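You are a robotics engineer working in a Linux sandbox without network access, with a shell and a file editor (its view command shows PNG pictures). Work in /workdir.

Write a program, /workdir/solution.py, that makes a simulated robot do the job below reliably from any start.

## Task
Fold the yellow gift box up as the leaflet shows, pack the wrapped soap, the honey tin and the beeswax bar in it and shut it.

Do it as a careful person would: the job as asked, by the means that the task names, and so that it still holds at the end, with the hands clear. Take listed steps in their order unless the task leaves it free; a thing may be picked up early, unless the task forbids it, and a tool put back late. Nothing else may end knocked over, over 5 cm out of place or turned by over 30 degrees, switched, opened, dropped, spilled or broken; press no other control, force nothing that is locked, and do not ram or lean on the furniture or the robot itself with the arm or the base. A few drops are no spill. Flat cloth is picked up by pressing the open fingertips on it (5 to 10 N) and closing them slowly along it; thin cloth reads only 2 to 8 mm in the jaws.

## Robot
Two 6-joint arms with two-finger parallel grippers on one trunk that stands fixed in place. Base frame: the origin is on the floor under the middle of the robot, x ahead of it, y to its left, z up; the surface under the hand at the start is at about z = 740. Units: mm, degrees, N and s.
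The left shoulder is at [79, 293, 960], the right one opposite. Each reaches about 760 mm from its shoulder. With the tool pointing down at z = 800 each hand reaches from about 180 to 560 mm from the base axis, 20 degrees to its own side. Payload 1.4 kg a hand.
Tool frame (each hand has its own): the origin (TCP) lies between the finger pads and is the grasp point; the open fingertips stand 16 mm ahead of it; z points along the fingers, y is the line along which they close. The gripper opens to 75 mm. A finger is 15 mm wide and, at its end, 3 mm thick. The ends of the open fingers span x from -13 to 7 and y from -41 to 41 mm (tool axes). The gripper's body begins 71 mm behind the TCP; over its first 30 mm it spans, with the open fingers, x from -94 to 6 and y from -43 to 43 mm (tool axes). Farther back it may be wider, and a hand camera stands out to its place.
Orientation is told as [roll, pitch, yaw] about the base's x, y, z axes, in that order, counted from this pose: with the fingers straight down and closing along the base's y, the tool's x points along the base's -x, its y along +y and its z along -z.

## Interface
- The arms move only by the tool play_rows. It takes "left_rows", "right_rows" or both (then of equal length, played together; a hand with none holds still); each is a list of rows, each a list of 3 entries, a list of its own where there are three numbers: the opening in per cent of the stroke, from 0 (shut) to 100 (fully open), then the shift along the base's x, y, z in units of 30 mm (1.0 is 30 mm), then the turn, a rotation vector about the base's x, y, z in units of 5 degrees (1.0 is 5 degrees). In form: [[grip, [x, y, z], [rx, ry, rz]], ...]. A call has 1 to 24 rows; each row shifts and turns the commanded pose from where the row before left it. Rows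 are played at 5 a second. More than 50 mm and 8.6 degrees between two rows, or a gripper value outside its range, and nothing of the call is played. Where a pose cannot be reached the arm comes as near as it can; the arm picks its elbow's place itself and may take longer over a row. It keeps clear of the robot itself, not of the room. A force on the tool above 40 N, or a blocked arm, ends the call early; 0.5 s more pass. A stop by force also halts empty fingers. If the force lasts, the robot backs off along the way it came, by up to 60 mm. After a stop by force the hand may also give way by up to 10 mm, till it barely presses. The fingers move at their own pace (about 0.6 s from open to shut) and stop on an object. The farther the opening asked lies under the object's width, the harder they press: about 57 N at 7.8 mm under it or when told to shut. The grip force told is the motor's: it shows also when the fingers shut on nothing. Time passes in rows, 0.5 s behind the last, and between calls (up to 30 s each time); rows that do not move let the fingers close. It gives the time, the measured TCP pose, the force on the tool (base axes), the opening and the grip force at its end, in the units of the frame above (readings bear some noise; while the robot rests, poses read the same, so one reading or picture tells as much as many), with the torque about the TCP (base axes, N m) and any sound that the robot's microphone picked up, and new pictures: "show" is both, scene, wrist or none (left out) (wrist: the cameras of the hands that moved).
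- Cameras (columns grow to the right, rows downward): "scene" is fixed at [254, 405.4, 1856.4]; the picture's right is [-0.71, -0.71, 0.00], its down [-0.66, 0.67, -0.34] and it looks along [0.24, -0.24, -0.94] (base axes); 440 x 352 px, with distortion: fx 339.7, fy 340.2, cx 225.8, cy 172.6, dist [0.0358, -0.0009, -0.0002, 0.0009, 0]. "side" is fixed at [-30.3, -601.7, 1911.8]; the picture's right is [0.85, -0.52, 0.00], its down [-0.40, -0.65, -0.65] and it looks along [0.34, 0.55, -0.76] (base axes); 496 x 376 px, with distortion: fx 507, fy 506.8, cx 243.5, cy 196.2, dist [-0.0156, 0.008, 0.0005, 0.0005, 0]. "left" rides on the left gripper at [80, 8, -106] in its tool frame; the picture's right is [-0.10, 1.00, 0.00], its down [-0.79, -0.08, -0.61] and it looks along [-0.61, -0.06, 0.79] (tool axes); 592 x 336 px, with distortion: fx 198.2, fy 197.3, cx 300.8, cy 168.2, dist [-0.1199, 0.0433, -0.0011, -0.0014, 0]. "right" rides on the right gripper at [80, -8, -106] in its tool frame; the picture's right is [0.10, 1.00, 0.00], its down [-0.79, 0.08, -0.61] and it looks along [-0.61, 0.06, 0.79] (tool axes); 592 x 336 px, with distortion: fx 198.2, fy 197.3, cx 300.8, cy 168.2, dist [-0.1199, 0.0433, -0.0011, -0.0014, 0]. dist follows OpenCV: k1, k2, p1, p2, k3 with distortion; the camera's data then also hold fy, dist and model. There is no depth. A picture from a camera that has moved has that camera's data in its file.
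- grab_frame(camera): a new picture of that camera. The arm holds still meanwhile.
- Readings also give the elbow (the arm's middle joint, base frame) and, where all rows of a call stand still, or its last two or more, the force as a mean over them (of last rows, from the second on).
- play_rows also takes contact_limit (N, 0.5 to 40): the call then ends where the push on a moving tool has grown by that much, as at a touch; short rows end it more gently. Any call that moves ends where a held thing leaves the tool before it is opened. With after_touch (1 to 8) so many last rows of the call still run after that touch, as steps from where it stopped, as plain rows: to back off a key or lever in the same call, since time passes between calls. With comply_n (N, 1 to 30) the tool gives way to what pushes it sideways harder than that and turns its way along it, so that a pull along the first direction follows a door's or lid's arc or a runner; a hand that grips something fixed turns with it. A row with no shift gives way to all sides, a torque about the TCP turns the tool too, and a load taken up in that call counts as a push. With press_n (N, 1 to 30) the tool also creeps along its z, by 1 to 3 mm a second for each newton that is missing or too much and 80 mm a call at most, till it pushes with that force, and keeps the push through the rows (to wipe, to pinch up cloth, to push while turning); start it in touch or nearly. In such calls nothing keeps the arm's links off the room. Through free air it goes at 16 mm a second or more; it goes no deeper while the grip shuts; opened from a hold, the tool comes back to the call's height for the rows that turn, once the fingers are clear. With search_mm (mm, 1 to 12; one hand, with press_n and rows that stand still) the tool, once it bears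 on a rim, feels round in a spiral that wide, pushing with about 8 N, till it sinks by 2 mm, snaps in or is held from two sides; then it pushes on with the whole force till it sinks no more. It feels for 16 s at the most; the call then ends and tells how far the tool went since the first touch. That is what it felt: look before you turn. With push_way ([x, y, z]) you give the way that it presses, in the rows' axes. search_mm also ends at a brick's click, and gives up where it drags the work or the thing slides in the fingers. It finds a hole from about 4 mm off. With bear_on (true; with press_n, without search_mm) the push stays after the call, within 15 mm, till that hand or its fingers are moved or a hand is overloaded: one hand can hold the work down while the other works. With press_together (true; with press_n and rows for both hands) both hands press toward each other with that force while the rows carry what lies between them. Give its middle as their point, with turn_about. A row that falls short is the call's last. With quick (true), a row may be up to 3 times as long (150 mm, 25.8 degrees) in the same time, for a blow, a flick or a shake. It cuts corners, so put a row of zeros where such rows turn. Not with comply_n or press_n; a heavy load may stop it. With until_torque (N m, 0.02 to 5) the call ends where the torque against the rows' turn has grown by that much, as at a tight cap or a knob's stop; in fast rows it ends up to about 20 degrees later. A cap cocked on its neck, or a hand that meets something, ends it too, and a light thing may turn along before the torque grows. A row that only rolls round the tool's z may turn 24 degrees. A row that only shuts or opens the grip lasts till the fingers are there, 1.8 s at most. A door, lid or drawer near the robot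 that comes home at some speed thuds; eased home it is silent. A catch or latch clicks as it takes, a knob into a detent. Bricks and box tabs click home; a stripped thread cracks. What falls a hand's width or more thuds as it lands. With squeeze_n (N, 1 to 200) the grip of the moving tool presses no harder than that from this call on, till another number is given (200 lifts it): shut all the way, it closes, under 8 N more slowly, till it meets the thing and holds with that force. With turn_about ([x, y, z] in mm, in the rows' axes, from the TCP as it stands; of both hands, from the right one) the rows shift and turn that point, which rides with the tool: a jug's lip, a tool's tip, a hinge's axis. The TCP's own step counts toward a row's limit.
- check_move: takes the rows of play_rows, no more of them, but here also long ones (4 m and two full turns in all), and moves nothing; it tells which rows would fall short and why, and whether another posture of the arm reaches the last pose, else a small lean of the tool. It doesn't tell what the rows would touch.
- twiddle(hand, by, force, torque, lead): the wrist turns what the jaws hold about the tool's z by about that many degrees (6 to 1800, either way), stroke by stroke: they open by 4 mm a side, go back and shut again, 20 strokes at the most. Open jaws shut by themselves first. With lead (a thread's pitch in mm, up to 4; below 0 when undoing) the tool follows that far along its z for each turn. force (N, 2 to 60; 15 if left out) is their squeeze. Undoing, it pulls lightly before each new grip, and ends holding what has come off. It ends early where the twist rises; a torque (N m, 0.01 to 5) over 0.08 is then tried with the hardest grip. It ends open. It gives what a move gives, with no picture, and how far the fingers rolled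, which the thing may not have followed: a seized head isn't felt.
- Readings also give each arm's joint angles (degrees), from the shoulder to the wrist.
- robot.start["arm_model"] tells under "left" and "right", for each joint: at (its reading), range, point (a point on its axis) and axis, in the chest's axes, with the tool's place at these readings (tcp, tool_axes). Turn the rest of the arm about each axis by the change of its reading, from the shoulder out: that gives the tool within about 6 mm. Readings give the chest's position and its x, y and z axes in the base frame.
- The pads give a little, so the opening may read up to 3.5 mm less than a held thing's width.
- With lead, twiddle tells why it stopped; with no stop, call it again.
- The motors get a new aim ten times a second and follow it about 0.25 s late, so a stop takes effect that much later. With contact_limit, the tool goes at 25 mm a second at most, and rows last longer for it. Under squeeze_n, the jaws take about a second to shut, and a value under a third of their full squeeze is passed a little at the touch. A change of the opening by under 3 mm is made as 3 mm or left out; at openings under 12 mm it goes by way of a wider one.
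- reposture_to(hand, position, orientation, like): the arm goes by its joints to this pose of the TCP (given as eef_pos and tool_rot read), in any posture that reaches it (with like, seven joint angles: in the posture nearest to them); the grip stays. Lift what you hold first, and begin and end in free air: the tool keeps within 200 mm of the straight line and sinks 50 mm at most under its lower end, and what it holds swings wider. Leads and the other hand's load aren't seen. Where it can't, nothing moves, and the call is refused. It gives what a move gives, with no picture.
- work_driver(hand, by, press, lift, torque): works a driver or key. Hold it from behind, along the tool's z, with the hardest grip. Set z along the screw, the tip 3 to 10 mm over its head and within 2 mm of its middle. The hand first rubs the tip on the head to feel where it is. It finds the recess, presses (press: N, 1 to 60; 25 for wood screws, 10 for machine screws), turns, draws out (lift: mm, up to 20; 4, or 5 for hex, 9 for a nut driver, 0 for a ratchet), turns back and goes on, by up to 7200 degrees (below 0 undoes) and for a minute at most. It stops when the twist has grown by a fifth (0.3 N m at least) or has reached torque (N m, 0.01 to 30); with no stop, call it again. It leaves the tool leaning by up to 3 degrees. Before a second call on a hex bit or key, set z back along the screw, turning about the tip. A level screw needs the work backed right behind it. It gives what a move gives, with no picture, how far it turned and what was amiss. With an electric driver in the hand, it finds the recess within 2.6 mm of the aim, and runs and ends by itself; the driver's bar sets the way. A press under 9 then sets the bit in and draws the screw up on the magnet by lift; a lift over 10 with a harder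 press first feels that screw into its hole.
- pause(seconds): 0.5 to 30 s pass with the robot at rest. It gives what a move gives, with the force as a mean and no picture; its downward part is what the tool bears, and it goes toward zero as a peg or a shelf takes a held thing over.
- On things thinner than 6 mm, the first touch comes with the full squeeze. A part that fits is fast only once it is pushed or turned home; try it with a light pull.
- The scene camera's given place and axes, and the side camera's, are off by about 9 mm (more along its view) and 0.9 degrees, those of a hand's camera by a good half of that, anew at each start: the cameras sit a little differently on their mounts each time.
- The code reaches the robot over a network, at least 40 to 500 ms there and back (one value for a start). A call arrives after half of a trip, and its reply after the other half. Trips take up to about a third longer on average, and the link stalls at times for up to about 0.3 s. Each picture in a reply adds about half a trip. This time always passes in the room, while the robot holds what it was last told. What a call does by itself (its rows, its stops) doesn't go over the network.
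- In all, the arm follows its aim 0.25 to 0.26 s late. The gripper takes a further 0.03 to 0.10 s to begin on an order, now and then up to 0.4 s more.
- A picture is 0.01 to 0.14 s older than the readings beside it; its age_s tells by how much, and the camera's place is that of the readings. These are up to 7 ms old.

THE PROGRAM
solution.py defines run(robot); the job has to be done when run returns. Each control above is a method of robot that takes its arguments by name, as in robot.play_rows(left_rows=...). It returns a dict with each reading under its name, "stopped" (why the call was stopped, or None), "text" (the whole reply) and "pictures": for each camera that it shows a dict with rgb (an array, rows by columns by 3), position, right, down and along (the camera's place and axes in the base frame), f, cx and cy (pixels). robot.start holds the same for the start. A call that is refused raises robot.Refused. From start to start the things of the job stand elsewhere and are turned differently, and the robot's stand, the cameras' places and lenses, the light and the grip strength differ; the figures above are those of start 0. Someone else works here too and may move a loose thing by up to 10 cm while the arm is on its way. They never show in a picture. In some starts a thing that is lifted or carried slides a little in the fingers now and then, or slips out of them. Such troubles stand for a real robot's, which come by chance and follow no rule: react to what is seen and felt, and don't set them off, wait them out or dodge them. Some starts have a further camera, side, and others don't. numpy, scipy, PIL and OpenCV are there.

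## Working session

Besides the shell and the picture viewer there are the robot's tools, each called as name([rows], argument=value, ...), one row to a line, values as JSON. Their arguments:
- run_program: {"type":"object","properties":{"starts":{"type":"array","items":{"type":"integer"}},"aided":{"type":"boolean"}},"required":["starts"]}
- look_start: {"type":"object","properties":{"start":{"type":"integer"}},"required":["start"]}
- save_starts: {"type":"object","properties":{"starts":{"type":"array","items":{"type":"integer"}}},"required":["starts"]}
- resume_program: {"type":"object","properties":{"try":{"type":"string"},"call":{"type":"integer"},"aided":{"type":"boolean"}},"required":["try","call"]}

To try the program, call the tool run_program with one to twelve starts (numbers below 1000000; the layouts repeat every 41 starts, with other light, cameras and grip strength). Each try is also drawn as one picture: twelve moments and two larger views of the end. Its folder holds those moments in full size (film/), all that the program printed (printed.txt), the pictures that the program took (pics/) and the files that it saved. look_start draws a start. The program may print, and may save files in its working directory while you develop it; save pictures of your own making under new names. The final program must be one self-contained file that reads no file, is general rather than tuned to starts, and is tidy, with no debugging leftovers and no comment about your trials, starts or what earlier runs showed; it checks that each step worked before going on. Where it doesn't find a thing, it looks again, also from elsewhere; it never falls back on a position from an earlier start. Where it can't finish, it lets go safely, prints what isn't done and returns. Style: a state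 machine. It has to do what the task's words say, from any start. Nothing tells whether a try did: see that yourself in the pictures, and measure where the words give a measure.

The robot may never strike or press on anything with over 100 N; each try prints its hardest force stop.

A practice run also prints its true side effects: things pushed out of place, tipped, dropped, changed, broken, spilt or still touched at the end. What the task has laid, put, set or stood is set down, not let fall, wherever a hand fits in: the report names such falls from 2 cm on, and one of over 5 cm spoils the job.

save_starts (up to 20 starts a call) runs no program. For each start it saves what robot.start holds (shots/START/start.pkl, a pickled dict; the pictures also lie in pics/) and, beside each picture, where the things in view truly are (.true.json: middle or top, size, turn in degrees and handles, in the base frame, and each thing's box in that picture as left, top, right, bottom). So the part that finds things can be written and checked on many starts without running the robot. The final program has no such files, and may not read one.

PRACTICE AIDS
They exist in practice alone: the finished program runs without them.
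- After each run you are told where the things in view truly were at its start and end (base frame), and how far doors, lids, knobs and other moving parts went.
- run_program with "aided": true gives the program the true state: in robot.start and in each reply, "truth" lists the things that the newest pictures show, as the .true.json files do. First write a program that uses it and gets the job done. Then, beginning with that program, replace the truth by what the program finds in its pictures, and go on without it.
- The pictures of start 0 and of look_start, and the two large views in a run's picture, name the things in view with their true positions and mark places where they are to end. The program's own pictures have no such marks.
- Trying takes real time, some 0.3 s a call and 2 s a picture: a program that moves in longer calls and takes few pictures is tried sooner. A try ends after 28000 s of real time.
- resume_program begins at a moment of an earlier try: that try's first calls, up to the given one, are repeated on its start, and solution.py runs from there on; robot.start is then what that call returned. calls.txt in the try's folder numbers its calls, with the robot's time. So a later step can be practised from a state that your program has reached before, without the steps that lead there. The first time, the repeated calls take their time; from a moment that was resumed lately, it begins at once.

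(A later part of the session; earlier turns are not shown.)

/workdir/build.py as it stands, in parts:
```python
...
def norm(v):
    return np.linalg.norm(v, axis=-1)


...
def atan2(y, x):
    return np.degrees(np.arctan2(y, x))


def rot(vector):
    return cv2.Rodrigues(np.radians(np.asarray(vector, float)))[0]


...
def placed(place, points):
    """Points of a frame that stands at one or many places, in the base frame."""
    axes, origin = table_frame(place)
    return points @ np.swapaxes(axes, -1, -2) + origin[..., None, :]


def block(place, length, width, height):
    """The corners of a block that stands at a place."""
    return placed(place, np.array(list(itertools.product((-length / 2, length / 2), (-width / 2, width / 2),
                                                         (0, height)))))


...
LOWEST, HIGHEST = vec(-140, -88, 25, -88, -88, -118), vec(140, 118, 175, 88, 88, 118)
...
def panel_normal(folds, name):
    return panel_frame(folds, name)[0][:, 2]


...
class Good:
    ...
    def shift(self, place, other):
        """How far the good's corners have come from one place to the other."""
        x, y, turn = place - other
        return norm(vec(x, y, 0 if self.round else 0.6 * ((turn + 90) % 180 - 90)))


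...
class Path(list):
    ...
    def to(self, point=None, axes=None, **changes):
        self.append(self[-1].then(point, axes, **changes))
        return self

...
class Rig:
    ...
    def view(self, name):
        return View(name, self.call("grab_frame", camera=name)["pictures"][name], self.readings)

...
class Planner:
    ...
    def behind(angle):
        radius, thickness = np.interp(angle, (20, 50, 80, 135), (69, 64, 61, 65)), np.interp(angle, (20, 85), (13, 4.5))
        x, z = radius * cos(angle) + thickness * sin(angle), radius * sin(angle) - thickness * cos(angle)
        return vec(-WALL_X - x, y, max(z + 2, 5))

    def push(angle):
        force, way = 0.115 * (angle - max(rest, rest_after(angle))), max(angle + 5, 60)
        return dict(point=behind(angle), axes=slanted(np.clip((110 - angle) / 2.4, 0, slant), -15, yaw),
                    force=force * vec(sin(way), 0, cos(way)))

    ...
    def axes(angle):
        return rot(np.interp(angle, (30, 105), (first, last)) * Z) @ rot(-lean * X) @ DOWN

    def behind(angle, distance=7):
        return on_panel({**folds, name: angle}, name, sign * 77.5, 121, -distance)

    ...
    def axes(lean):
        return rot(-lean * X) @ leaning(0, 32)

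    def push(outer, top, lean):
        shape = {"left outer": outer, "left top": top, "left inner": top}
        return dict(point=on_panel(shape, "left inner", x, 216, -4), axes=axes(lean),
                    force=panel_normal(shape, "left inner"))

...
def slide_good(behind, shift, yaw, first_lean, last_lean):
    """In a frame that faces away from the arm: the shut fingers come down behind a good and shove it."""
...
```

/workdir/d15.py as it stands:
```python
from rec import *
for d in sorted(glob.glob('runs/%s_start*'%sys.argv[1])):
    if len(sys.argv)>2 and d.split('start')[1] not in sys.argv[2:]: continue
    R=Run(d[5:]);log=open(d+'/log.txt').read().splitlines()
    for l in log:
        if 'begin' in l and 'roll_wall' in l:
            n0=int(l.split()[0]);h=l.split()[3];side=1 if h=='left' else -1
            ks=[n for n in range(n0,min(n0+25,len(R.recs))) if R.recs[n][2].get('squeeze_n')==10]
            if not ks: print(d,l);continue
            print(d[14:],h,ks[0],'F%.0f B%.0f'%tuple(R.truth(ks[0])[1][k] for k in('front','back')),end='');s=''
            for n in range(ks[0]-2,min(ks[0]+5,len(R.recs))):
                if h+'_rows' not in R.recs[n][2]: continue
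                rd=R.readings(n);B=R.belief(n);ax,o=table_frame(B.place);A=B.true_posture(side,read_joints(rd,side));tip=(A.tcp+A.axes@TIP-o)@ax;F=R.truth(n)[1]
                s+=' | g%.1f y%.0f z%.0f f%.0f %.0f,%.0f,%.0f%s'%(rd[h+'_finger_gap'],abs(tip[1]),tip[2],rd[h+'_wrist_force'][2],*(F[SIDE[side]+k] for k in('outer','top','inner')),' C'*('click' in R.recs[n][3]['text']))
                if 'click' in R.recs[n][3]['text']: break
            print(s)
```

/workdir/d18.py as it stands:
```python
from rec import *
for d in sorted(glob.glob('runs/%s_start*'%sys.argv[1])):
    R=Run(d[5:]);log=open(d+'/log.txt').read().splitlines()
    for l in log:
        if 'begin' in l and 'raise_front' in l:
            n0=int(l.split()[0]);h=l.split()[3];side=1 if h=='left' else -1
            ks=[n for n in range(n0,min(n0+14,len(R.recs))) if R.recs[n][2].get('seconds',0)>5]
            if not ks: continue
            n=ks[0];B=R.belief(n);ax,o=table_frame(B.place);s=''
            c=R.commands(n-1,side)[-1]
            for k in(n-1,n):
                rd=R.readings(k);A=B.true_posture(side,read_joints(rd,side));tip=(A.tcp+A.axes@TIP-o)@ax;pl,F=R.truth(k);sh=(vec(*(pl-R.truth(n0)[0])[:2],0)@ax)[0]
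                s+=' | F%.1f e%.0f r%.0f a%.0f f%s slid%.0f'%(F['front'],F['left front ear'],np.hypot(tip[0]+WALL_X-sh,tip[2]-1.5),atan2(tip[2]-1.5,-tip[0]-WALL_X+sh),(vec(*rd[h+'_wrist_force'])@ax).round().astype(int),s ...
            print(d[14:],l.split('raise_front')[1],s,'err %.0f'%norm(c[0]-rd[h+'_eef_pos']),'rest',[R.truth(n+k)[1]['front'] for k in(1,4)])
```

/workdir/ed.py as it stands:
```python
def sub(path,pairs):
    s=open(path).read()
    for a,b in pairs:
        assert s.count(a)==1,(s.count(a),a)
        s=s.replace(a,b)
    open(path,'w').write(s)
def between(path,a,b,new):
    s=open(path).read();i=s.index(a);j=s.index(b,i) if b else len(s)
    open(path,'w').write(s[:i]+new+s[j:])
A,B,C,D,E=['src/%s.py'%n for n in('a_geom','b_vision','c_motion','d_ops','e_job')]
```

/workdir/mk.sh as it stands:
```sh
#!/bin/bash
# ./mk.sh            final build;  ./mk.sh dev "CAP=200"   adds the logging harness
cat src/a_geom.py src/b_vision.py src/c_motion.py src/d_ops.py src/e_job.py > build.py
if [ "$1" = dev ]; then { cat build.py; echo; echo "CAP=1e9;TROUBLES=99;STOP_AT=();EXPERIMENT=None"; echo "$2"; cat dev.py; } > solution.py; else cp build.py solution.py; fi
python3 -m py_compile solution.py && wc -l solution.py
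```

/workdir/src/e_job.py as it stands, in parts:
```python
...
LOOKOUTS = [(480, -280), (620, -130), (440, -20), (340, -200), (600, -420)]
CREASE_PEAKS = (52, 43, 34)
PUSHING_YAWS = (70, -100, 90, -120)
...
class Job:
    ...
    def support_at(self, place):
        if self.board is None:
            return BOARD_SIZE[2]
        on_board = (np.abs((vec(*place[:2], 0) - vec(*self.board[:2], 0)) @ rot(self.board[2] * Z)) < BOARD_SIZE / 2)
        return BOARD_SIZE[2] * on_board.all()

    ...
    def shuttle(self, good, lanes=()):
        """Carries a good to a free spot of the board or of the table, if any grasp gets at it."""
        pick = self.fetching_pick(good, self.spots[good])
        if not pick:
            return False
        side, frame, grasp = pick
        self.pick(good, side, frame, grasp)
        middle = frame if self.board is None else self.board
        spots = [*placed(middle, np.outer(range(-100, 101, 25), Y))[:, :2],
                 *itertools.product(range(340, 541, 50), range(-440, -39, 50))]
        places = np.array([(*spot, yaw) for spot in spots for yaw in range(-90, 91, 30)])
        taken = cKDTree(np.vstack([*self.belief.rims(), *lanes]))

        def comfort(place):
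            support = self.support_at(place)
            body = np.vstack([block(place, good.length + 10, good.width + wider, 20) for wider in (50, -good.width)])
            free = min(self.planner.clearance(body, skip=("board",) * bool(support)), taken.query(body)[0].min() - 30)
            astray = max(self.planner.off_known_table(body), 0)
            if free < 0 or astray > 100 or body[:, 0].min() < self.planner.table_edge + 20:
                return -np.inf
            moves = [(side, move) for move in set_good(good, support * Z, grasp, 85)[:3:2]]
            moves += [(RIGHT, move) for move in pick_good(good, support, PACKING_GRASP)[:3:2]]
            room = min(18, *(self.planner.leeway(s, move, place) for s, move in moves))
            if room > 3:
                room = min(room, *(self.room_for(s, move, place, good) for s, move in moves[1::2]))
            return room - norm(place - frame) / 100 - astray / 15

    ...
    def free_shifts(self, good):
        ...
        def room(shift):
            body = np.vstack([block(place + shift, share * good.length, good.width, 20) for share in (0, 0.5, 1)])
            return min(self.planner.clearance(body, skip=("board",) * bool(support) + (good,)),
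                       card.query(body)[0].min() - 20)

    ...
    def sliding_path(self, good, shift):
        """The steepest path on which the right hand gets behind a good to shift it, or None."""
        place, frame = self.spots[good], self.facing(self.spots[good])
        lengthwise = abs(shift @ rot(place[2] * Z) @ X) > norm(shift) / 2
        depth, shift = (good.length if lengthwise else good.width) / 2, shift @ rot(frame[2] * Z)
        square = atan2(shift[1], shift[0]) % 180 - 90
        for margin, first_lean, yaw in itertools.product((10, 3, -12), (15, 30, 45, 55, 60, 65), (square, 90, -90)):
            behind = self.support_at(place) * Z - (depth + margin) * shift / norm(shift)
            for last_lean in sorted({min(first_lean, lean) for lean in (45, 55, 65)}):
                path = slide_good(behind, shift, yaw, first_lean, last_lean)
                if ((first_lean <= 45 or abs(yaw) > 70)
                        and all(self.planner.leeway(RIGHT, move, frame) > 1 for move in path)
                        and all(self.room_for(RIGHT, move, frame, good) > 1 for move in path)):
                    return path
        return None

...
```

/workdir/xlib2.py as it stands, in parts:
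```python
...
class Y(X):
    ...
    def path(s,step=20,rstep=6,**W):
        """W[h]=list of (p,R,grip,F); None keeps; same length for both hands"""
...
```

```bash
cd /workdir; cat /tmp/all.txt; python3 - <<'E'
from ed import *
sub(A,[('''def block(place, length, width, height):''','''def footprint(place, length, width):
    """Points that fill a rectangle just above the table."""
    shares = np.linspace(-0.5, 0.5, 5)
    return placed(place, np.array([(length * x, width * y, 4) for x in shares for y in shares]))


def block(place, length, width, height):''')])
sub(E,[('''        spots = [*placed(middle, np.outer(range(-100, 101, 25), Y))[:, :2],
                 *itertools.product(range(340, 541, 50), range(-440, -39, 50))]
''','''        spots = [*placed(middle, np.outer(range(-100, 101, 25), Y))[:, :2],
                 *(spot for spot in SPARE_SPOTS if not self.support_at(spot))]
'''),
('''            body = np.vstack([block(place, good.length + 10, good.width + wider, 20) for wider in (50, -good.width)])
''','''            body = footprint(place, good.length + 10, good.width + 50)
'''),
('''            body = np.vstack([block(place + shift, share * good.length, good.width, 20) for share in (0, 0.5, 1)])
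''','''            body = footprint(place + shift, good.length, good.width)
'''),
('''CREASE_PEAKS =''','''SPARE_SPOTS = list(itertools.product(range(340, 541, 50), range(-440, -39, 50)))
CREASE_PEAKS ='''),
('''        depth, shift = (good.length if lengthwise else good.width) / 2, shift @ rot(frame[2] * Z)
        square = atan2(shift[1], shift[0]) % 180 - 90
''','''        depth, way = (good.length if lengthwise else good.width) / 2, shift @ rot(frame[2] * Z) / norm(shift)
        square = atan2(way[1], way[0]) % 180 - 90
'''),
('''            behind = self.support_at(place) * Z - (depth + margin) * shift / norm(shift)
''','''            behind = self.support_at(place) * Z - (depth + margin) * way
'''),
('slide_good(behind, shift, yaw, first_lean, last_lean)','slide_good(behind, (norm(shift) + 10) * way, yaw, first_lean, last_lean)'),
])
E
sed -n 325,500p src/e_job.py
```

```text
0:690/6 1:705/8 2:779/10ff 3:758/11 4:702/7 5:737/7f 6:685/7 7:790/10 8:693/7 9:769/9f 10:741/8f 11:815/12ffRR 12:759/8f 13:687/7 14:702/8 15:721/10 16:758/10f 17:751/7f 18:698/7 19:703/7 20:714/7 21:795/13 22:691/7 23:707/7f 24:702/7 25:750/7f 26:744/9 27:730/8f 28:766/8f 29:683/6 30:688/6 31:697/7 32:746/8f 33:718/9 34:734/8f 35:713/8f 36:744/9f 37:773/8f 38:767/10f 39:762/10
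        way = np.vstack([np.linspace(a, b, 4)[1:] for a, b in zip([start, *legs], legs)])
        card = np.vstack(panel_points(self.belief.folds, "rim"))
        self.make_way(-side, [self.planner.spheres(side, grip, place) for place in way]
                      + [(placed(place, card), np.full(len(card), -25)) for place in way])

        def at(place, lift, force):
            axes, origin = table_frame(place)
            return grip.then(grip.point + lift * Z, stride=16).moved(axes, origin - TABLE * Z).then(force=force)

        if self.holds[side] == "flat":
            # The fingertips only both bear on the card, and turn it, while they do not pull it.
            path = Path()
            for place, before in zip(way[2::3], [start, *legs]):
                pull = vec(*(place - before)[:2], 0)
                path += [at(vec(*before[:2], place[2]), 0, grip.force).then(dwell=0.4),
                         at(place, 0, grip.force + 7 * pull / (norm(pull) + 1)).then(dwell=0.4),
                         at(place, 0, grip.force).then(dwell=0.2)]
        else:
            path = Path(at(place, 1, 0 * Z) for place in way)
            path.append(at(way[-1], 0, grip.force[2] * Z).then(trim=2.5, expect=(0.8, 14)))
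        self.belief.mean[self.belief.slots["place"]] = legs[-1]
        self.belief.loosen("place", (3, 3, 1.5))
        self.follow(side, path, ON_TABLE)

    def plan_station(self, side, kind, tasks, shapes, places):
        """(score, side, grip's arguments, places on the way) for each way this hand can bring the box."""
        operation, options = GRIPS[kind]
        if self.holds[side] == kind:
            grips = [(None, self.held(side))]
        else:
            paths = [(option, sided(operation, side, self.belief.folds, *option)) for option in options]
            grips = [(option, path[-1]) for option, path in paths
                     if self.planner.comfort_here([Task(side, path)], footing=FOOTING * 0.3) > 0]
        plans = []
        for option, grip in grips:
            exit_ = Task(side, release(grip)[-1:])
            score, legs = self.planner.station(side, grip, [exit_, *tasks(grip)], shapes, places, kind == "flat")
            if legs is not None:
                plans.append((score, side, option, legs))
        return plans

    def station(self, holders, kind, tasks, shapes=(), liked=()):
        """Has one of the holders take the box and slide it to where `tasks(side, grip)` have room."""
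        shapes = [self.belief.folds] + [{**self.belief.folds, **shape} for shape in shapes]
        for relayed, (attempt, places) in itertools.product((False, True), enumerate([*liked, PLACES, FINE_PLACES])):
            if relayed and not attempt:
                self.relay(holders, kind)
            plans = [plan for side in holders
                     for plan in self.plan_station(side, kind, functools.partial(tasks, side), shapes, places)]
            if plans:
                _, side, option, legs = max(plans, key=lambda plan: plan[0] + 2 * (plan[1] == holders[0]))
                self.bring(side, kind, option, legs)
                return side
        raise Trouble("there is no place with room for this step")

    def relay(self, holders, kind):
        """Has the other hand slide the box to where a holder can take it."""
        operation, options = GRIPS[kind]
        plans = []
        for side, option in itertools.product(holders, options):
            task = Task(side, sided(operation, side, self.belief.folds, *option))
            plans += self.plan_station(-side, kind, lambda grip: [task], [self.belief.folds], PLACES)
        if plans:
            _, side, option, legs = max(plans, key=lambda plan: plan[0])
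            self.bring(side, kind, option, legs)

    def bring(self, side, kind, option, legs):
        if option is not None:
            self.let_go(-side)
            self.hold(side, kind, GRIPS[kind][0], *option)
            if kind == "front":
                self.belief.reset("front", UPRIGHT - 1, 2)
        if legs:
            self.let_go(-side)
            self.carry(side, legs)

    def bear_down(self, side, force):
        self.follow(side, [self.held(side).then(force=-force * Z)])

    # ------------------------------------------------------------------------- the states

    def survey(self):
        aside = vec(15 * (self.tries[State.SURVEY, None] - 1), 0, 0, 0, 0, 0)
        for side, arm in self.rig.arms.items():
            self.rig.swing(side, [lifted(arm.aim, 50), PARKED[side] + side * aside], STROKE)
        fixed = [self.rig.view(name) for name in self.rig.fixed_cameras]
        for view in fixed:
            self.belief.reset("place", (420, 150, 0), (300, 300, 90))
            self.belief.locate(view, 88, 300)
            if self.belief.fit([view]):
                break
        else:
            raise Trouble("the blank is not to be seen")
        self.note_room(fixed)
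        self.surveyed = True

    def calibrate(self, side):
        """Photographs the flat blank from several postures, which tells the arm's errors."""
        shots = []
        for q, gap in zip(self.viewpoints(side), itertools.cycle((STROKE, 35, 10))):
            self.travel(side, q, gap)
            shots.append([self.rig.view("scene"), self.rig.view(HAND[side])])
        self.travel(side, PARKED[side])
        hand_views = [view for view in self.first_views if view.side == side] + [shot[1] for shot in shots]
        self.belief.fit_mount(side, hand_views)
        matches = 0
        for self.views in shots:
            if not self.belief.fit(self.views[:1]):
                self.belief.locate(self.views[0], 48, 160)
            matches += self.belief.fit(self.views)
        if matches < len(shots) - 2:
            raise Trouble(f"the {HAND[side]} camera does not see the blank well")
        self.calibrated.add(side)
        if len(self.calibrated) == 2:
            self.views = [self.rig.view(name) for name in self.rig.fixed_cameras]
            self.belief.fit(self.views)
            self.note_room(self.views + [view for view in self.first_views if view.side == RIGHT])

    def viewpoints(self, side, count=6):
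        """Unlike postures from which a hand's camera sees the blank, in a short order."""
        centre = vec(*self.belief.place[:2], TABLE)
        bearing = atan2(*(centre - shoulder_of(side))[1::-1])
        q = self.planner.random.uniform(np.r_[bearing - 35, LOWEST[1:] + 8], np.r_[bearing + 35, HIGHEST[1:] - 8], (40000, 6))
        arm = Posture(side, q)
        eye, sight = arm.tcp + arm.axes @ EYE, arm.axes @ SIGHT
        distance = norm(centre - eye)
        good = ((dot(centre - eye, sight) > 0.9 * distance) & (eye[:, 2] - TABLE > 0.55 * distance) & (distance > 200)
                & (arm.axes[:, 2, 2] < -0.6) & (arm.tcp[:, 2] > TABLE + 60))
        q, distance = q[good], distance[good]
        spheres = Posture(side, q).spheres(STROKE)
        room = np.min([self.planner.clearance(*spheres), apart(spheres, self.arm_spheres(-side)) - 30,
                       (spheres[0][..., 2] - spheres[1]).min(-1) - TABLE, 6 * leeway(side, q)], 0)
        candidates = q[room > 45][np.argsort(distance[room > 45])[:max(30, (distance[room > 45] < 310).sum())]]
        if len(candidates) < count:
            raise Trouble("there is no room to look at the blank")
        chosen = [candidates[norm(candidates - self.rig.arms[side].aim).argmin()]]
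        while len(chosen) < count:
            distances = norm((candidates[:, None] - chosen) * (2, 1, 1, 1, 1, 0.6)).min(1)
            chosen.append(candidates[np.argsort(distances)[int(0.85 * len(distances))]])
        orders = ([chosen[0], *rest] for rest in itertools.permutations(chosen[1:]))
        return min(orders, key=lambda order: np.abs(np.diff([*order, PARKED[side]], axis=0)).max(1).sum())

    def first_with_room(self, ways, footing=FOOTING):
        """Of (way, tasks) in the order of liking, the first with ample room here, or the best, or None."""
        best = (-np.inf, None)
        for way, tasks in ways:
            best = max(best, (self.planner.comfort_here(tasks, footing=footing), way), key=lambda pair: pair[0])
            if best[0] > AMPLE:
                break
        return best[1]

    def crease_ways(self, peak):
        return [((side, peak, anchor, y), [Task(side, sided(crease_front, side, {}, peak, anchor, y))])
                for side, y, anchor in itertools.product(HAND, (35, -35), (1, -1))]

    def raise_ways(self, angle):
        ways = []
        for (spot, y), slant, yaw, side in itertools.product(FRONT_PRESSES, slants_for(angle), PUSHING_YAWS, HAND):
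            presser, swing = sided(press, -side, {}, *spot), sided(raise_front, side, {"front": angle}, slant, yaw, y)
            ways.append(((side, slant, yaw, y, spot), [Task(-side, presser, swing[0]), Task(side, swing, presser[-1])]))
        return ways

    def promising_tasks(self, programmes, places):
        """Tasks that have room at one of these places, the best first. A programme lists the ways of each step."""
        cost, choices = norm((places - self.belief.place) * (1, 1, 6)) / 60, []
        for steps in programmes:
            scores = [np.array([self.planner.comfort(places, tasks, [], FLAT_FOOTING, 400) for _, tasks in ways])
                      for ways in steps]
            total = np.min([score.max(0) for score in scores], 0) - cost
            choices += [(total[k], [task for ways, score in zip(steps, scores) for task in ways[score[:, k].argmax()][1]])
                        for k in np.argsort(-total)[:3] if np.isfinite(total[k])]
        return [tasks for _, tasks in sorted(choices, key=lambda choice: -choice[0])]

    def drag_blank(self, programmes):
        """Slides the blank under the fingertips to where one of the programmes has room, if it can unturned."""
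        here, folds = self.belief.place, self.belief.folds
```

```bash
cd /workdir; sed -n 500,655p src/e_job.py
```

```text
        here, folds = self.belief.place, self.belief.folds
        for places in (here + SHIFTS, here + NUDGES):
            places = places[self.planner.box_clearance(folds, places) > 6]
            for tasks in self.promising_tasks(programmes, places) if len(places) else ():
                plans = [plan for side in HAND
                         for plan in self.plan_station(side, "flat", lambda grip: tasks, [folds], places)]
                if plans:
                    self.drag(*max(plans, key=lambda plan: plan[0])[1:])
                    raise Shifted("the blank has been slid")
        raise Trouble("there is no place with room for the front wall")

    def drag(self, side, option, legs):
        """The card slips under the fingertips, so they go farther than it has to where there is room."""
        here, grip = self.belief.place, sided(grip_flat, side, {}, *option)[-1]
        farther = ([leg + share * (leg - here) for leg in legs] for share in (0.3, 0.15) if legs)
        self.bring(side, "flat", option,
                   next((way for way in farther if self.planner.carry_room(side, grip, [here, *way])), legs))
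        self.let_go(side)
        self.belief.locate(self.rig.view("scene"), 32, 60)
        self.look([side], ["front"])

    def crease_front(self):
        programmes = [(self.crease_ways(peak), self.raise_ways(rest_after(peak))) for peak in CREASE_PEAKS]
        way = self.first_with_room([way for creases, raises in programmes if self.first_with_room(raises)
                                    for way in creases], FLAT_FOOTING)
        if not way:
            return self.drag_blank(programmes)
        side, *way = way
        force = 16 + 4 * min(self.tries[State.CREASE_FRONT, None], 3)
        path = self.begin(side, crease_front, *way, force)
        self.follow(side, path.stage("start"))
        for move in path.stage("ease"):
            if self.rig.gap(side) > 69:     # the table's friction keeps the outer fingertip from the edge
                self.follow(side, [move])
        self.follow(side, path.stage("roll"))
        self.expect(1, front=rest_after(way[0]))
        self.creased = True
        self.follow(side, path.stage("leave"))
        self.engaged.discard(side)

    def raise_front(self):
        ways = self.raise_ways(self.belief.folds["front"])
        way = self.first_with_room(pair for pair in ways if pair[0] != self.last_way) or self.first_with_room(ways)
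        if not way:
            return self.drag_blank([[ways]])
        self.last_way = way
        side, *way, spot = way
        self.go_to(side, sided(raise_front, side, self.belief.folds, *way), self.belief.place)
        self.hold(-side, "press", press, *spot)
        self.follow(side, self.begin(side, raise_front, *way))
        self.let_go(-side)
        for name in ("left front ear", "right front ear"):
            self.belief.reset(name, -10, 4)
        self.pushes, before = self.pushes + 1, self.belief.place
        self.end(side, front=88)
        self.slid = norm((self.belief.place - before) * (1, 1, 1.5)) > 6

    def take_tipped(self, side, operation, tilts):
        """The other hand tips the blank; this one takes a flap of it, and both lower it again."""
        path = self.begin(side, operation)
        grip = self.held(-side).then(force=0 * Z, stride=12)
        tips = Path(tilted(grip if side == LEFT else grip.mirrored(), tilt) for tilt in tilts).on(side)
        self.follow(-side, [grip, tips[0]])
        self.follow(side, path.stage("start"))
        self.rig.follow({side: path.stage("lower"), -side: tips[1:]}, self.belief.place)
        return path.stage("bend")

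    def tipped_tasks(self, holder, grip, operation, tilts):
        path = sided(operation, -holder, self.belief.folds)
        tipped = Path([tilted(grip if holder == RIGHT else grip.mirrored(), tilts[0])]).on(-holder)[0]
        return path, [Task(-holder, path.stage("start", "lower"), tipped)]

    def raise_back(self):
        def tasks(holder, grip):
            path, tipping = self.tipped_tasks(holder, grip, raise_back, BACK_TILTS)
            presser = sided(press, holder, {}, *BACK_PRESS)
            return tipping + [Task(holder, presser), Task(-holder, path.stage("bend"), presser[-1])]

        holder = self.station([LEFT, RIGHT], "front", tasks, [{"back": 40}, {"back": 60}])
        swing = self.take_tipped(-holder, raise_back, BACK_TILTS)
        self.holds[-holder] = "wing"
        self.expect(3, back=14, **{SIDE[-holder] + "wing": 20})
        self.hold(holder, "press", press, *BACK_PRESS)
        self.follow(-holder, swing)
        self.holds[-holder] = None
        self.expect(4, lid=-8, **{SIDE[-holder] + "wing": 3})
        self.belief.reset("back", 64, 6)
        self.let_go(holder)
        self.end(-holder, back=64)

    def side_station(self, side):
        """The other hand brings the box to where this one can do the ears and the flap of its side."""
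        def tasks(holder, grip):
            path, tipping = self.tipped_tasks(holder, grip, crease_flap, FLAP_TILTS)
            ears = [sided(fold_ear, side, self.belief.folds, wall) for wall in self.open_ears(side)]
            return tipping + [Task(side, part, grip) for part in (path.stage("bend"), *ears)]

        self.station([-side], "front", tasks)

    def fold_ears(self, side):
        self.side_station(side)
        self.bear_down(-side, 8)
        for wall in self.open_ears(side):
            name, path = f"{SIDE[side]}{wall} ear", self.begin(side, fold_ear, wall)
            self.flat_ears.discard(name)
            self.follow(side, path)
            self.end(side, *["back"] * (wall == "back"), **{name: 75})

    def crease_flap(self, side):
        self.side_station(side)
        bend = self.take_tipped(side, crease_flap, FLAP_TILTS)
        self.bear_down(-side, 6)
        self.follow(side, bend)
        self.expect(2, **{SIDE[side] + "top": 1, SIDE[side] + "inner": 1})
        self.end(side, **{SIDE[side] + "outer": 30})

    def roll_wall(self, side):
        folds, first = self.belief.folds, not self.latched
        rolls = {s: sided(roll_wall, s, folds) for s in HAND}
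        if first:
            ear = sided(hold_back_ear, -side, folds)
            tasks = [Task(-side, ear), Task(side, rolls[side], ear[-1]), Task(-side, rolls[-side], rolls[side][-1])]
            if self.holds[side] != "front" or self.planner.comfort_here(tasks) < 6:
                self.station([side], "front", lambda holder, grip: [Task(-side, ear.stage("start"), grip), *tasks])
            ear = self.hold(-side, "ear", hold_back_ear)
            self.expect(2, back=68, **{SIDE[-side] + "back ear": UPRIGHT})
        else:
            self.station([-side], "wall", lambda holder, grip: [Task(side, rolls[side], grip)])
            self.bear_down(-side, 6)
        path = self.begin(side, roll_wall)
        self.follow(side, path.stage("start"))
        if first:
            self.follow(-side, ear.stage("upright"))
        self.rolled.add(side)
        self.expect(8, **{SIDE[side] + name: angle for name, angle in CURLED.items()})
        if not self.latch(side, path):
            self.follow(side, sided(leave_wall, side, folds))
            self.engaged.discard(side)
            raise Trouble("the tab did not click")
        self.latched.add(side)
        self.expect(1, front=UPRIGHT, back=UPRIGHT, **{SIDE[side] + name: angle for name, angle in LATCHED.items()})
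        self.follow(side, path.stage("hold"))
        self.holds[side] = "wall" if first else "latch"
        self.belief.loosen("lid", 4)
        self.let_go(-side)

    def latch(self, side, path):
        """Rolls the wall in and works on it until its tab is heard to click into the floor."""
        clicks, holding = self.rig.clicks, self.held(-side)
        self.follow(side, path.stage("roll"))
        for height in CLAMP_HEIGHTS:
            path = sided(roll_wall, side, self.belief.folds, height)
            for stage in ("clamp", "stroke", "harder"):
                try:
                    self.follow(side, path.stage(stage))
                except CutShort:        # that also ends the other hand's push
```

```bash
cd /workdir; for s in 50 68 74; do echo == $s; grep -B7 -A7 TROUBLE runs/065_start$s/log.txt | cut -c1-200; done; grep -E "^ *[0-9]+ +[0-9.]+ [A-Z]" runs/065_start73/log.txt | cut -c1-70
```

```text
== 50
304 467.6   pick wrapped soap right [406.5 -70.7 104.1] ((30, 0),) true [[406.0, -63.0, 756.0], -74.0]
306 470.6   goods ['right'] [('soap', array([406., -68., 105.]), array([-0.2, -4.5, -1.3]))]
313 479.1   look [-1] dplace [ 2.5 -8.5 -0.3] 
318 486.1 PACK honey tin at [483. 125.  40.]  | true Ri99 F89 Ro90 Rfe90 Rt80 B89 Rbe90 Lfe90 Lo90 Lbe90 Lt84 Li96 Rw5
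320 489.2   goods ['right'] [(' tin', array([ 236., -126.,   44.]), array([ -0.8,  -6.6, -64.6]))]
320 489.2   pick honey tin left [ 236.2 -125.6  389.4] ((-15, 0),) true [[237.0, -119.0, 757.0], -71.0]
323 495.6   goods ['left'] [(' tin', array([ 238., -124.,   80.]), array([  0.7,  -5.1, -29.5]))]
327 502.1 TROUBLE the left fingers are 0.0 mm apart, not 49 to 60 ['pack', 'fetch', 'f', 'pick', 'follow', 'follow', 'verify']
337 512.6   look [1, -1] dplace [ 5.  -9.8 -0.4] Lw 4/0 Rw -20/5 Lid -2/-2 Tk 4/0
337 512.6 PACK honey tin at [490. 128.  40.]  | true Ri99 F89 Ro90 Rfe90 Rt80 B89 Rbe90 Lfe90 Lo90 Lbe90 Lt84 Li96 Rw5
337 512.6   begin left grip_wall [52]
340 518.3   look [1] dplace [  4.8 -10.   -0.2] Rw -19/5
342 522.0   carry left wall [[485.0, 124.0, 40.0], [480.0, 120.0, 40.0]]
349 530.7   goods ['scene', 'side'] [(' tin', array([298., -95., 121.]), array([ 4.1, -9. , 13.3]))]
351 534.3   goods ['right'] [(' tin', array([293., -92.,  46.]), array([ -0.7,  -6.4, -61.8]))]
== 68
 44  52.1   begin left grip_flat [0]
 47  86.2   look [1] dplace [ 0.8  1.1 -0.4] 
 48  89.0   carry left flat [[421.0, 218.0, -3.0], [467.0, 218.0, -3.0]]
 54  96.2   look [1] dplace [0.6 0.9 0.1] F 0/0
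 54  96.2 CREASE_FRONT  at [430. 216.  -2.]  | true 
 54  96.2   begin left crease_front [43, 1, 35, 22.0]
 57 101.2   look [1] dplace [0.6 0.9 0. ] 
 64 120.9 TROUBLE the left fingers are 55.3 mm apart, not 60 to 72 ['crease_front', 'follow', 'follow', 'verify']
 74 130.6   look [1, -1] dplace [0.6 2.1 0.2] Ri 1/0 F 0/0 Ro -1/0 B 0/-0 Lo -0/0 Li 1/-0 Lw 0/0 Lid 0/-0 Rw 0/0
 74 130.6 CREASE_FRONT  at [427. 216.  -2.]  | true 
 74 130.6   begin left crease_front [43, 1, 35, 26.0]
 77 139.7   look [1] dplace [0.7 2.1 0.2] 
 85 163.0 RAISE_FRONT  at [427. 216.  -2.]  | true F17
 86 168.5   begin right press [33, 25]
 89 173.1   look [-1] dplace [0.7 1.6 0.3] 
== 74
 44  59.4   room dplace [ 0.9 -4.4 -0.2]  True edge 274 board [ 503.4 -112.1  132. ] [ 503. -108.  133.] [('soap', array([ 1.3, -4.9, -0.2])), (' bar', array([-1. , -5.3,  2.1])), (' tin', array([  1.
 44  59.4 CREASE_FRONT  at [427. 288.   6.]  | true 
 44  59.4   begin left crease_front [43, 1, 35, 20]
 47  73.5   look [1] dplace [ 0.9 -4.3 -0.2] 
 54  96.2 RAISE_FRONT  at [427. 288.   6.]  | true F15
 55 103.4   begin right press [33, 75]
 58 108.2   look [-1] dplace [ 1.2 -3.9 -0.2] 
 59 112.2 TROUBLE a move was cut short: stopped in row 11 (right hand): the arm was blocked; the commanded pose is now the measured one ['raise_front', 'hold', 'follow', 'follow', 'flush', 'play', 'cu
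 69 124.1   look [1, -1] dplace [ 0.7 -3.6 -0.2] F 7/15 Ro 0/0 Ri -0/-0 B -0/-0 Lo -1/0 Li 1/-0 Lw 2/0 Lid 1/0 Rw 1/0
 69 124.1 RAISE_FRONT  at [424. 287.   6.]  | true F15
 70 132.2   begin right press [33, 75]
 73 136.9   look [-1] dplace [ 0.7 -3.4 -0.2] F 7/15
 74 140.4   begin left raise_front [25, 90, -20]
 77 141.6   look [1] dplace [ 0.7 -3.8 -0.2] F 7/15
106 182.4   look [1] dplace [ 0.3 -3.9 -0.2] F 89/87
  0   0.0 SURVEY  at [400. 200.   0.]  | true 
  4   6.8 CALIBRATE 1 at [328.  92.  27.]  | true 
 23  42.4 CALIBRATE -1 at [340.  87.  28.]  | true 
 44  76.9 CREASE_FRONT  at [343.  89.  28.]  | true 
 54 124.8 CREASE_FRONT  at [374.  87.  30.]  | true 
 64 159.0 RAISE_FRONT  at [374.  87.  30.]  | true F25
 97 217.8 RAISE_BACK  at [371.  86.  30.]  | true F88 Rfe-14 Lfe-14
125 281.8 FOLD_EARS -1 at [331. 142. -12.]  | true F88 Rfe-14 Lfe-14 B
155 335.4 CREASE_FLAP -1 at [357. 143.  11.] {'l': 'front'} | true F90
171 363.8 FOLD_EARS 1 at [360. 141.  11.] {'l': 'front'} | true F89 Rf
202 418.1 CREASE_FLAP 1 at [400.  99.  -1.] {'r': 'front'} | true F89 
218 446.6 ROLL_WALL -1 at [398.  99.  -0.] {'r': 'front'} | true F88 R
244 503.2 ROLL_WALL 1 at [442. 179.  10.] {'r': 'wall'} | true F88 Rfe
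259 537.2 PACK beeswax bar at [443. 179.  10.] {'l': 'latch'} | true F
287 588.5 PACK wrapped soap at [462. 100.  20.]  | true F89 Rfe90 Lfe9
305 621.8 PACK honey tin at [463. 100.  20.]  | true F89 Rfe90 Lfe90 R
323 652.8 CREASE_TUCK  at [464. 101.  20.]  | true F89 Rfe90 Lfe90 Ri9
353 706.4 FOLD_WING -1 at [526. 134. -10.] {'l': 'wall'} | true F89 Rf
376 742.2 FOLD_WING 1 at [528. 137.  -8.] {'l': 'wall'} | true F90 Rfe
406 794.6 SHUT_LID  at [523.  81.  49.] {'r': 'wall'} | true F90 Rfe90
437 843.4 FINISH  at [523.  87.  48.]  | true F89 Rfe90 Lfe90 Ri99 Ro9
441 853.8 DONE  at [523.  86.  48.]  | true F89 Rfe90 Lfe90 Ri99 Ro90 
```

```bash
cd /workdir; python3 d15.py 065 | cut -c1-200; python3 d18.py 065 | cut -c1-200; ./mk.sh; awk 'length>120{print FILENAME":"FNR": "length}' src/*.py; python3 -m pyflakes solution.py 2>&1 | head
```

```text
45 right 241 F88 B87 | g40.5 y71 z34 f1 90,89,58 | g8.4 y83 z27 f2 90,68,112 | g8.8 y83 z27 f2 90,68,112 | g9.2 y83 z9 f12 90,83,97 C
45 left 256 F88 B87 | g39.1 y70 z32 f3 90,100,47 | g8.4 y83 z25 f6 90,69,112 | g9.0 y83 z25 f6 90,69,111 | g9.4 y84 z14 f10 90,82,98 C
47 right 266 F87 B89 | g38.4 y70 z35 f0 90,92,55 | g8.5 y82 z28 f3 90,70,110 | g8.8 y82 z28 f2 90,70,110 | g9.2 y83 z9 f11 90,84,96 C
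47 left 283 F88 B89 | g8.5 y82 z31 f-1 90,71,109 | g8.8 y83 z31 f-2 90,71,109 | g9.5 y85 z15 f7 90,83,97 C
50 right 250 F88 B88 | g38.9 y68 z37 f1 90,90,54 | g8.5 y81 z30 f2 90,70,110 | g9.0 y82 z30 f2 90,70,110 | g9.4 y80 z16 f11 90,81,99 C
50 left 265 F88 B88 | g40.0 y68 z32 f2 90,100,46 | g8.5 y81 z27 f4 90,69,111 | g9.0 y81 z27 f4 90,69,111 | g9.4 y82 z10 f11 90,85,95 C
62 right 232 F88 B89 | g39.8 y70 z37 f1 90,90,53 | g8.5 y83 z30 f3 90,70,110 | g9.0 y83 z30 f3 90,70,110 | g9.5 y84 z7 f10 90,81,99 C
62 left 247 F88 B89 | g40.2 y70 z34 f3 90,100,44 | g8.5 y82 z27 f6 90,69,111 | g9.0 y82 z27 f4 90,69,111 | g9.2 y82 z10 f11 90,83,97 C
65 right 278 F88 B88 | g40.2 y70 z32 f0 90,98,48 | g8.6 y83 z29 f2 90,69,111 | g9.0 y83 z29 f2 90,69,111 | g9.4 y83 z7 f10 90,82,98 C
65 left 293 F88 B88 | g40.2 y67 z34 f2 90,100,45 | g8.5 y79 z29 f7 90,69,111 | g9.0 y79 z29 f5 90,69,111 | g9.4 y81 z10 f10 90,84,96 C
68 right 297 F88 B88 | g38.2 y69 z32 f0 90,93,54 | g8.3 y81 z30 f3 90,69,111 | g9.0 y81 z30 f3 90,69,111 | g9.4 y82 z9 f12 90,84,96 C
68 left 312 F88 B88 | g40.5 y71 z29 f3 90,100,47 | g8.5 y83 z22 f4 90,69,111 | g9.0 y82 z22 f4 90,69,111 | g9.5 y84 z9 f11 90,84,96 C
72 right 233 F88 B88 | g39.9 y69 z37 f1 90,94,49 | g8.4 y82 z31 f2 90,69,111 | g9.1 y82 z31 f2 90,69,111 | g9.5 y82 z8 f11 90,83,97 C
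72 left 248 F88 B88 | g40.3 y69 z33 f2 90,100,45 | g8.4 y82 z27 f5 90,72,108 | g9.1 y82 z27 f4 90,72,108 | g9.1 y83 z11 f10 90,84,97 C
73 right 237 F83 B89 | g39.5 y71 z36 f1 90,91,54 | g8.6 y84 z29 f2 90,69,111 | g8.9 y84 z29 f2 90,69,111 | g9.3 y85 z8 f12 90,84,97 C
73 left 252 F88 B89 | g40.1 y71 z31 f2 90,99,46 | g8.6 y84 z25 f5 90,71,109 | g9.1 y84 z25 f5 90,71,109 | g9.3 y85 z9 f9 90,82,98 C
74 right 296 F88 B89 | g39.6 y68 z34 f0 90,93,53 | g8.5 y82 z30 f3 90,71,109 | g9.0 y81 z30 f2 90,71,109 | g9.3 y83 z9 f11 90,83,97 C
74 left 313 F88 B89 | g8.4 y84 z31 f-3 90,70,110 | g9.0 y84 z31 f-0 90,70,110 | g9.3 y84 z18 f8 90,81,99 C
75 right 247 F89 B88 | g40.2 y70 z35 f1 90,95,49 | g8.6 y83 z28 f2 90,70,110 | g9.0 y84 z28 f2 90,70,110 | g9.4 y83 z6 f11 90,87,93 C
75 left 262 F88 B88 | g39.8 y69 z31 f2 90,100,47 | g8.6 y81 z27 f5 90,69,111 | g9.0 y82 z27 f5 90,69,111 | g9.4 y82 z10 f10 90,85,95 C
76 right 242 F87 B89 | g40.1 y69 z33 f0 90,95,50 | g8.6 y82 z29 f2 90,69,111 | g9.0 y82 z29 f2 90,69,111 | g9.7 y82 z13 f10 90,82,98 C
76 left 257 F88 B89 | g39.8 y69 z33 f2 90,100,45 | g8.5 y82 z27 f4 90,70,110 | g9.0 y82 z27 f3 90,70,110 | g9.3 y82 z10 f11 90,83,97 C
77 right 253 F87 B88 | g39.7 y70 z34 f1 90,76,71 | g8.4 y83 z25 f2 90,68,112 | g8.9 y84 z25 f1 90,68,112 | g9.5 y81 z9 f9 90,72,108 | g9.5 y81 z9 f10 90,73,107 | g8.4 y84 z30 f-0 90,74,106 | g9.2 y84 
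77 left 282 F88 B88 | g40.8 y72 z31 f1 90,99,46 | g8.6 y84 z25 f6 90,69,111 | g8.9 y84 z26 f3 90,69,111 | g9.5 y86 z9 f12 90,86,95 C
2555 solution.py
src/b_vision.py:314: 130
src/b_vision.py:455: 124
src/d_ops.py:104: 121
src/d_ops.py:165: 123
src/d_ops.py:297: 127
src/e_job.py:447: 126
src/e_job.py:494: 122
python3.13: No module named pyflakes
```

```bash
cd /workdir; sed -n '314p;455p' src/b_vision.py; sed -n '104p;165p;297p' src/d_ops.py; sed -n '447p;494p' src/e_job.py; cat > unused.py <<'E'
import ast,re,collections
s=open('build.py').read();t=ast.parse(s)
names=collections.Counter(re.findall(r'[A-Za-z_]\w*',re.sub(r'#.*','',s)))
defs=set()
for n in ast.walk(t):
    if isinstance(n,(ast.FunctionDef,ast.ClassDef)):
        defs.add(n.name)
        if isinstance(n,ast.FunctionDef):
            used={x.id for x in ast.walk(n) if isinstance(x,ast.Name) and isinstance(x.ctx,ast.Load)}
            for x in ast.walk(n):
                if isinstance(x,ast.Name) and isinstance(x.ctx,ast.Store) and x.id not in used and x.id!='_': print('unused local',n.name,x.id)
            for a in n.args.args:
                if a.arg not in used and a.arg not in('self','cls'): print('unused arg',n.name,a.arg)
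    elif isinstance(n,ast.Name) and isinstance(n.ctx,ast.Store): defs.add(n.id)
    elif isinstance(n,ast.Attribute) and isinstance(n.ctx,ast.Store): defs.add(n.attr)
    elif isinstance(n,ast.alias): defs.add((n.asname or n.name).split('.')[0])
print([d for d in defs if names[d]<2])
E
python3 unused.py; sed -n 1,40p src/a_geom.py; grep -n "#" build.py | grep -v "# ---" | cut -c1-160
```

```text
        u, v = np.moveaxis(pixels[:, None] + np.linspace(-1, 1, 7)[:, None] * normals[:, None] * (3 if view.side else 1.5), -1, 0)
        shape = cv2.fillPoly(np.zeros((2 * half + 1,) * 2, np.float32), [np.int32((corners / cell + half) * 8)], 1, shift=3)
    path = Path.start(behind(rest) + vec(-20, 0, 70), push(min(rest, 50))["axes"], 0).to(behind(rest) - 14 * X, trim=1.2)
        path.to(behind(angle), axes(angle), force=panel_normal({**folds, name: angle}, name) * (0.4 + max(angle, 0) / 100))
    path.to(on_lid(folds["lid"]), dwell=0.2).to(on_lid(90), force=-6 * Z, stride=10).to(force=-12 * Z, dwell=3).to(force=0 * Z)
        q = self.planner.random.uniform(np.r_[bearing - 35, LOWEST[1:] + 8], np.r_[bearing + 35, HIGHEST[1:] - 8], (40000, 6))
            choices += [(total[k], [task for ways, score in zip(steps, scores) for task in ways[score[:, k].argmax()][1]])
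unused arg press folds
unused arg grip_front folds
unused arg grip_wall folds
unused arg crease_front folds
unused arg leave_wall folds
['finish', '__getitem__', 'RIM', 'survey', 'calibrate', 'fold_ears']
"""Folds the yellow gift box up, packs the soap, the wax and the tin in it and shuts it.

The program is a state machine (class Job, at the end). One hand holds the card while the other
makes a fold; after each fold the cameras measure the box, and the next state follows from that.

Units are mm, degrees, N and s. The box's frame lies on the table under the middle of its floor,
with x toward the lid and y to the left.
"""
import collections
import enum
import functools
import itertools
import math
from dataclasses import dataclass, replace

import cv2
import numpy as np
from scipy.linalg import block_diag
from scipy.spatial import ConvexHull, cKDTree

X, Y, Z = np.eye(3)
LEFT, RIGHT = 1, -1
HAND = {LEFT: "left", RIGHT: "right"}
TABLE = 740.0


class Trouble(Exception):
    """A step did not go as planned; the hands have to let go and the box has to be looked at."""


class CutShort(Trouble):
    """The robot has ended a move early."""


class Slipped(CutShort):
    """What a hand held has left its fingers."""


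class Shifted(Exception):
    """A thing is no longer where the step was planned for."""
126:# The joints are azimuth, shoulder, elbow, wrist pitch, wrist roll and spin. All functions here
127:# take any number of postures at once.
136:EYE, SIGHT = vec(80, 0, -106), vec(-0.42, 0, 0.907)     # a hand's camera, and where it sees past the fingers
139:# Spheres round the hand: x, y, z, radius, and how far each moves in y with the opening.
148:# The robot keeps these spheres round the hand, and two round the wrist, off its deck and arm mounts.
357:# The fingers' outline as a hand's camera sees it: (z, y beyond the pad) along their flat face,
358:# and (z, x) along the far edge of the pad.
403:        # The robot is grey, black or white; where it stands, nothing is known of the card.
509:        self.most_give = 89     # an arm that is aimed much farther beyond a contact counts as blocked
623:        # Each view has its own small error of turn, of shift, and of how far bright edges bloom.
772:        # Seen at a slant, a block's sides widen its outline; of the tin only the top is white.
782:        if good.round and pixel < 1.6:      # from close by, the tin's gold rim shows round its label
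846:    stride: float = 22      # mm a row
847:    stage: str = "start"    # the part of its path that the move belongs to
848:    trim: float = None      # the hand is corrected if it ends farther off than this
849:    relax: bool = False     # corrections made under load are dropped
851:    expect: tuple = None    # the range in which the opening has to end
852:    within: float = None    # how near the tip has to come
1236:            # Near its ends a route cannot have more room than the ends themselves.
1261:# Each path is written for the left hand and the left side of the box, in the box's frame. It
1262:# begins in free air, and ends there unless it is a hold. Card springs back, so each fold is
1263:# bent well beyond its angle and kept there for some seconds.
1299:# How one hand presses the blank down, and where along the front wall the other one pushes meanwhile.
1364:    # The wall yields slowly, and a hard push at once would squeeze the blank out from under the fingers.
1473:        # A flap that is curled already is stood up by the outer finger, with the inner one above it.
1558:# A grasp is the fingers' lean along a good's length, and their offset from its middle.
1591:    way, hooking = shift / norm(shift), first_lean > 50     # flat fingers have to bear on the good's edge
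1652:        self.holds = {LEFT: None, RIGHT: None}      # the kind of hold that each hand has on the box
1653:        self.engaged = set()                        # the hands that are not in free air
1654:        self.load = None                            # the carrying hand, and how to put its good back
1655:        self.spots = {}                             # where each good was last seen
1657:        self.pushes, self.last_way = 0, None        # how often the front wall has been pushed over, and how
1658:        self.slid = False                           # whether the blank gave way to the last of these pushes
1932:            # The fingertips only both bear on the card, and turn it, while they do not pull it.
2129:            if self.rig.gap(side) > 69:     # the table's friction keeps the outer fingertip from the edge
2252:                except CutShort:        # that also ends the other hand's push
2256:                if self.rig.gap(side) > 12:     # the tab has jammed on its way to the slot
2306:        radii = np.where(radii < 20, np.maximum(radii - 13, 4), radii)      # the fingers are flatter than their spheres
2530:            except Slipped:     # the front wall takes the tuck off the finger
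```

```bash
cd /workdir; grep -n "RIM\b" build.py; sed -n 313,315p src/b_vision.py; sed -n 454,456p src/b_vision.py; sed -n 103,105p src/d_ops.py; python3 - <<'E'
from ed import *
sub(B,[('''        u, v = np.moveaxis(pixels[:, None] + np.linspace(-1, 1, 7)[:, None] * normals[:, None] * (3 if view.side else 1.5), -1, 0)
''','''        across = np.linspace(-1, 1, 7)[:, None] * normals[:, None] * (3 if view.side else 1.5)
        u, v = np.moveaxis(pixels[:, None] + across, -1, 0)
'''),
('''        shape = cv2.fillPoly(np.zeros((2 * half + 1,) * 2, np.float32), [np.int32((corners / cell + half) * 8)], 1, shift=3)
''','''        shape = np.zeros((2 * half + 1,) * 2, np.float32)
        cv2.fillPoly(shape, [np.int32((corners / cell + half) * 8)], 1, shift=3)
''')])
sub(D,[('''push(min(rest, 50))["axes"], 0).to(behind(rest) - 14 * X, trim=1.2)
''','''push(min(rest, 50))["axes"], 0)
    path.to(behind(rest) - 14 * X, trim=1.2)
'''),
('''        path.to(behind(angle), axes(angle), force=panel_normal({**folds, name: angle}, name) * (0.4 + max(angle, 0) / 100))
''','''        force = panel_normal({**folds, name: angle}, name) * (0.4 + max(angle, 0) / 100)
        path.to(behind(angle), axes(angle), force=force)
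'''),
('''force=-6 * Z, stride=10).to(force=-12 * Z, dwell=3).to(force=0 * Z)
''','''force=-6 * Z, stride=10)
    path.to(force=-12 * Z, dwell=3).to(force=0 * Z)
''')])
sub(E,[('''        q = self.planner.random.uniform(np.r_[bearing - 35, LOWEST[1:] + 8], np.r_[bearing + 35, HIGHEST[1:] - 8], (40000, 6))
''','''        low, high = np.r_[bearing - 35, LOWEST[1:] + 8], np.r_[bearing + 35, HIGHEST[1:] - 8]
        q = self.planner.random.uniform(low, high, (40000, 6))
'''),
('''            choices += [(total[k], [task for ways, score in zip(steps, scores) for task in ways[score[:, k].argmax()][1]])
                        for k in np.argsort(-total)[:3] if np.isfinite(total[k])]
''','''            for k in np.argsort(-total)[:3]:
                if np.isfinite(total[k]):
                    best_ways = [ways[score[:, k].argmax()] for ways, score in zip(steps, scores)]
                    choices.append((total[k], [task for _, tasks in best_ways for task in tasks]))
''')])
E
sed -n 1,60p src/d_ops.py
```

```text
252:WALL_X, WALL_Y, RIM = 51.5, 88.3, 73.0
                                            np.cross(box_axes @ axes[:, 2], outward), outward)
        u, v = np.moveaxis(pixels[:, None] + np.linspace(-1, 1, 7)[:, None] * normals[:, None] * (3 if view.side else 1.5), -1, 0)
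        shown &= sample(view.coloured, u, v).min(1) > 0.9
        corners = block((0, 0, yaw), *BOARD_SIZE)[[0, 2, 6, 4], :2]
        shape = cv2.fillPoly(np.zeros((2 * half + 1,) * 2, np.float32), [np.int32((corners / cell + half) * 8)], 1, shift=3)
        _, score, _, spot = cv2.minMaxLoc(cv2.matchTemplate(evidence, 2 * shape - grown(shape, 3), cv2.TM_CCORR))
    rest = folds["front"]
    path = Path.start(behind(rest) + vec(-20, 0, 70), push(min(rest, 50))["axes"], 0).to(behind(rest) - 14 * X, trim=1.2)
    for angle in (rest + 3, *range(135 - 12 * int((124 - rest) / 12), 136, 12)):


# ---------------------------------------------------------------------------------- the folds
# Each path is written for the left hand and the left side of the box, in the box's frame. It
# begins in free air, and ends there unless it is a hold. Card springs back, so each fold is
# bent well beyond its angle and kept there for some seconds.

ON_CARD, ON_TWO_CARDS = (0.8, 5), (4, 14)
UPRIGHT = 89


def mirrored_folds(folds, side):
    """The folds as the left hand would meet them if it did the job of this side."""
    if side == LEFT:
        return folds
    swap = {"left": "right", "right": "left"}
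    return {" ".join(swap.get(word, word) for word in name.split()): angle for name, angle in folds.items()}


def sided(operation, side, folds, *arguments):
    return operation(mirrored_folds(folds, side), *arguments).on(side)


def pinch_pose(folds, panel, x, y, heading, camera):
    """Point and tool axes for a pinch on a panel, the fingers pointing along the flat blank's heading."""
    axes, shift = panel_frame(folds, panel)
    fingers, closing = vec(cos(heading), sin(heading), 0), camera * Z
    return axes @ vec(x, y, 0) + shift, axes @ np.c_[np.cross(closing, fingers), closing, fingers]


def pinch(point, axes, gap, distance, squeeze, expect):
    path = Path.start(point - distance * axes[:, 2], axes, gap)
    return path.to(point, trim=3).to(gap=0, squeeze=squeeze, expect=expect)


def press(folds, x, y, axes, force, gap=0):
    point = vec(x, y, CARD)
    path = Path.start(point - 70 * axes[:, 2], axes, gap)
    return path.to(point + 8 * Z).to(point, dwell=0.2).to(force=force)


# How one hand presses the blank down, and where along the front wall the other one pushes meanwhile.
FRONT_PRESSES = [((33, y, leaning(heading, lean), vec(-4, 0, -16)), along)
                 for y, heading, lean, along in ((25, -85, 45, 35), (70, -85, 45, -20), (75, -65, 54, -20))]
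BACK_PRESS = (0, 140, slanted(20, -16, 58), -18 * Z)


def rest_after(peak):
    """The angle to which a crease springs back."""
    return 0.68 * peak - 12


def grip_flat(folds, yaw):
    return press(folds, 0, 0, leaning(0, 0, yaw), -15 * Z, gap=STROKE)


def grip_front(folds, y, heading, camera):
    return pinch(*pinch_pose({"front": UPRIGHT}, "front", -93.5, y, heading, camera), 36, 85, 40, ON_CARD)
```

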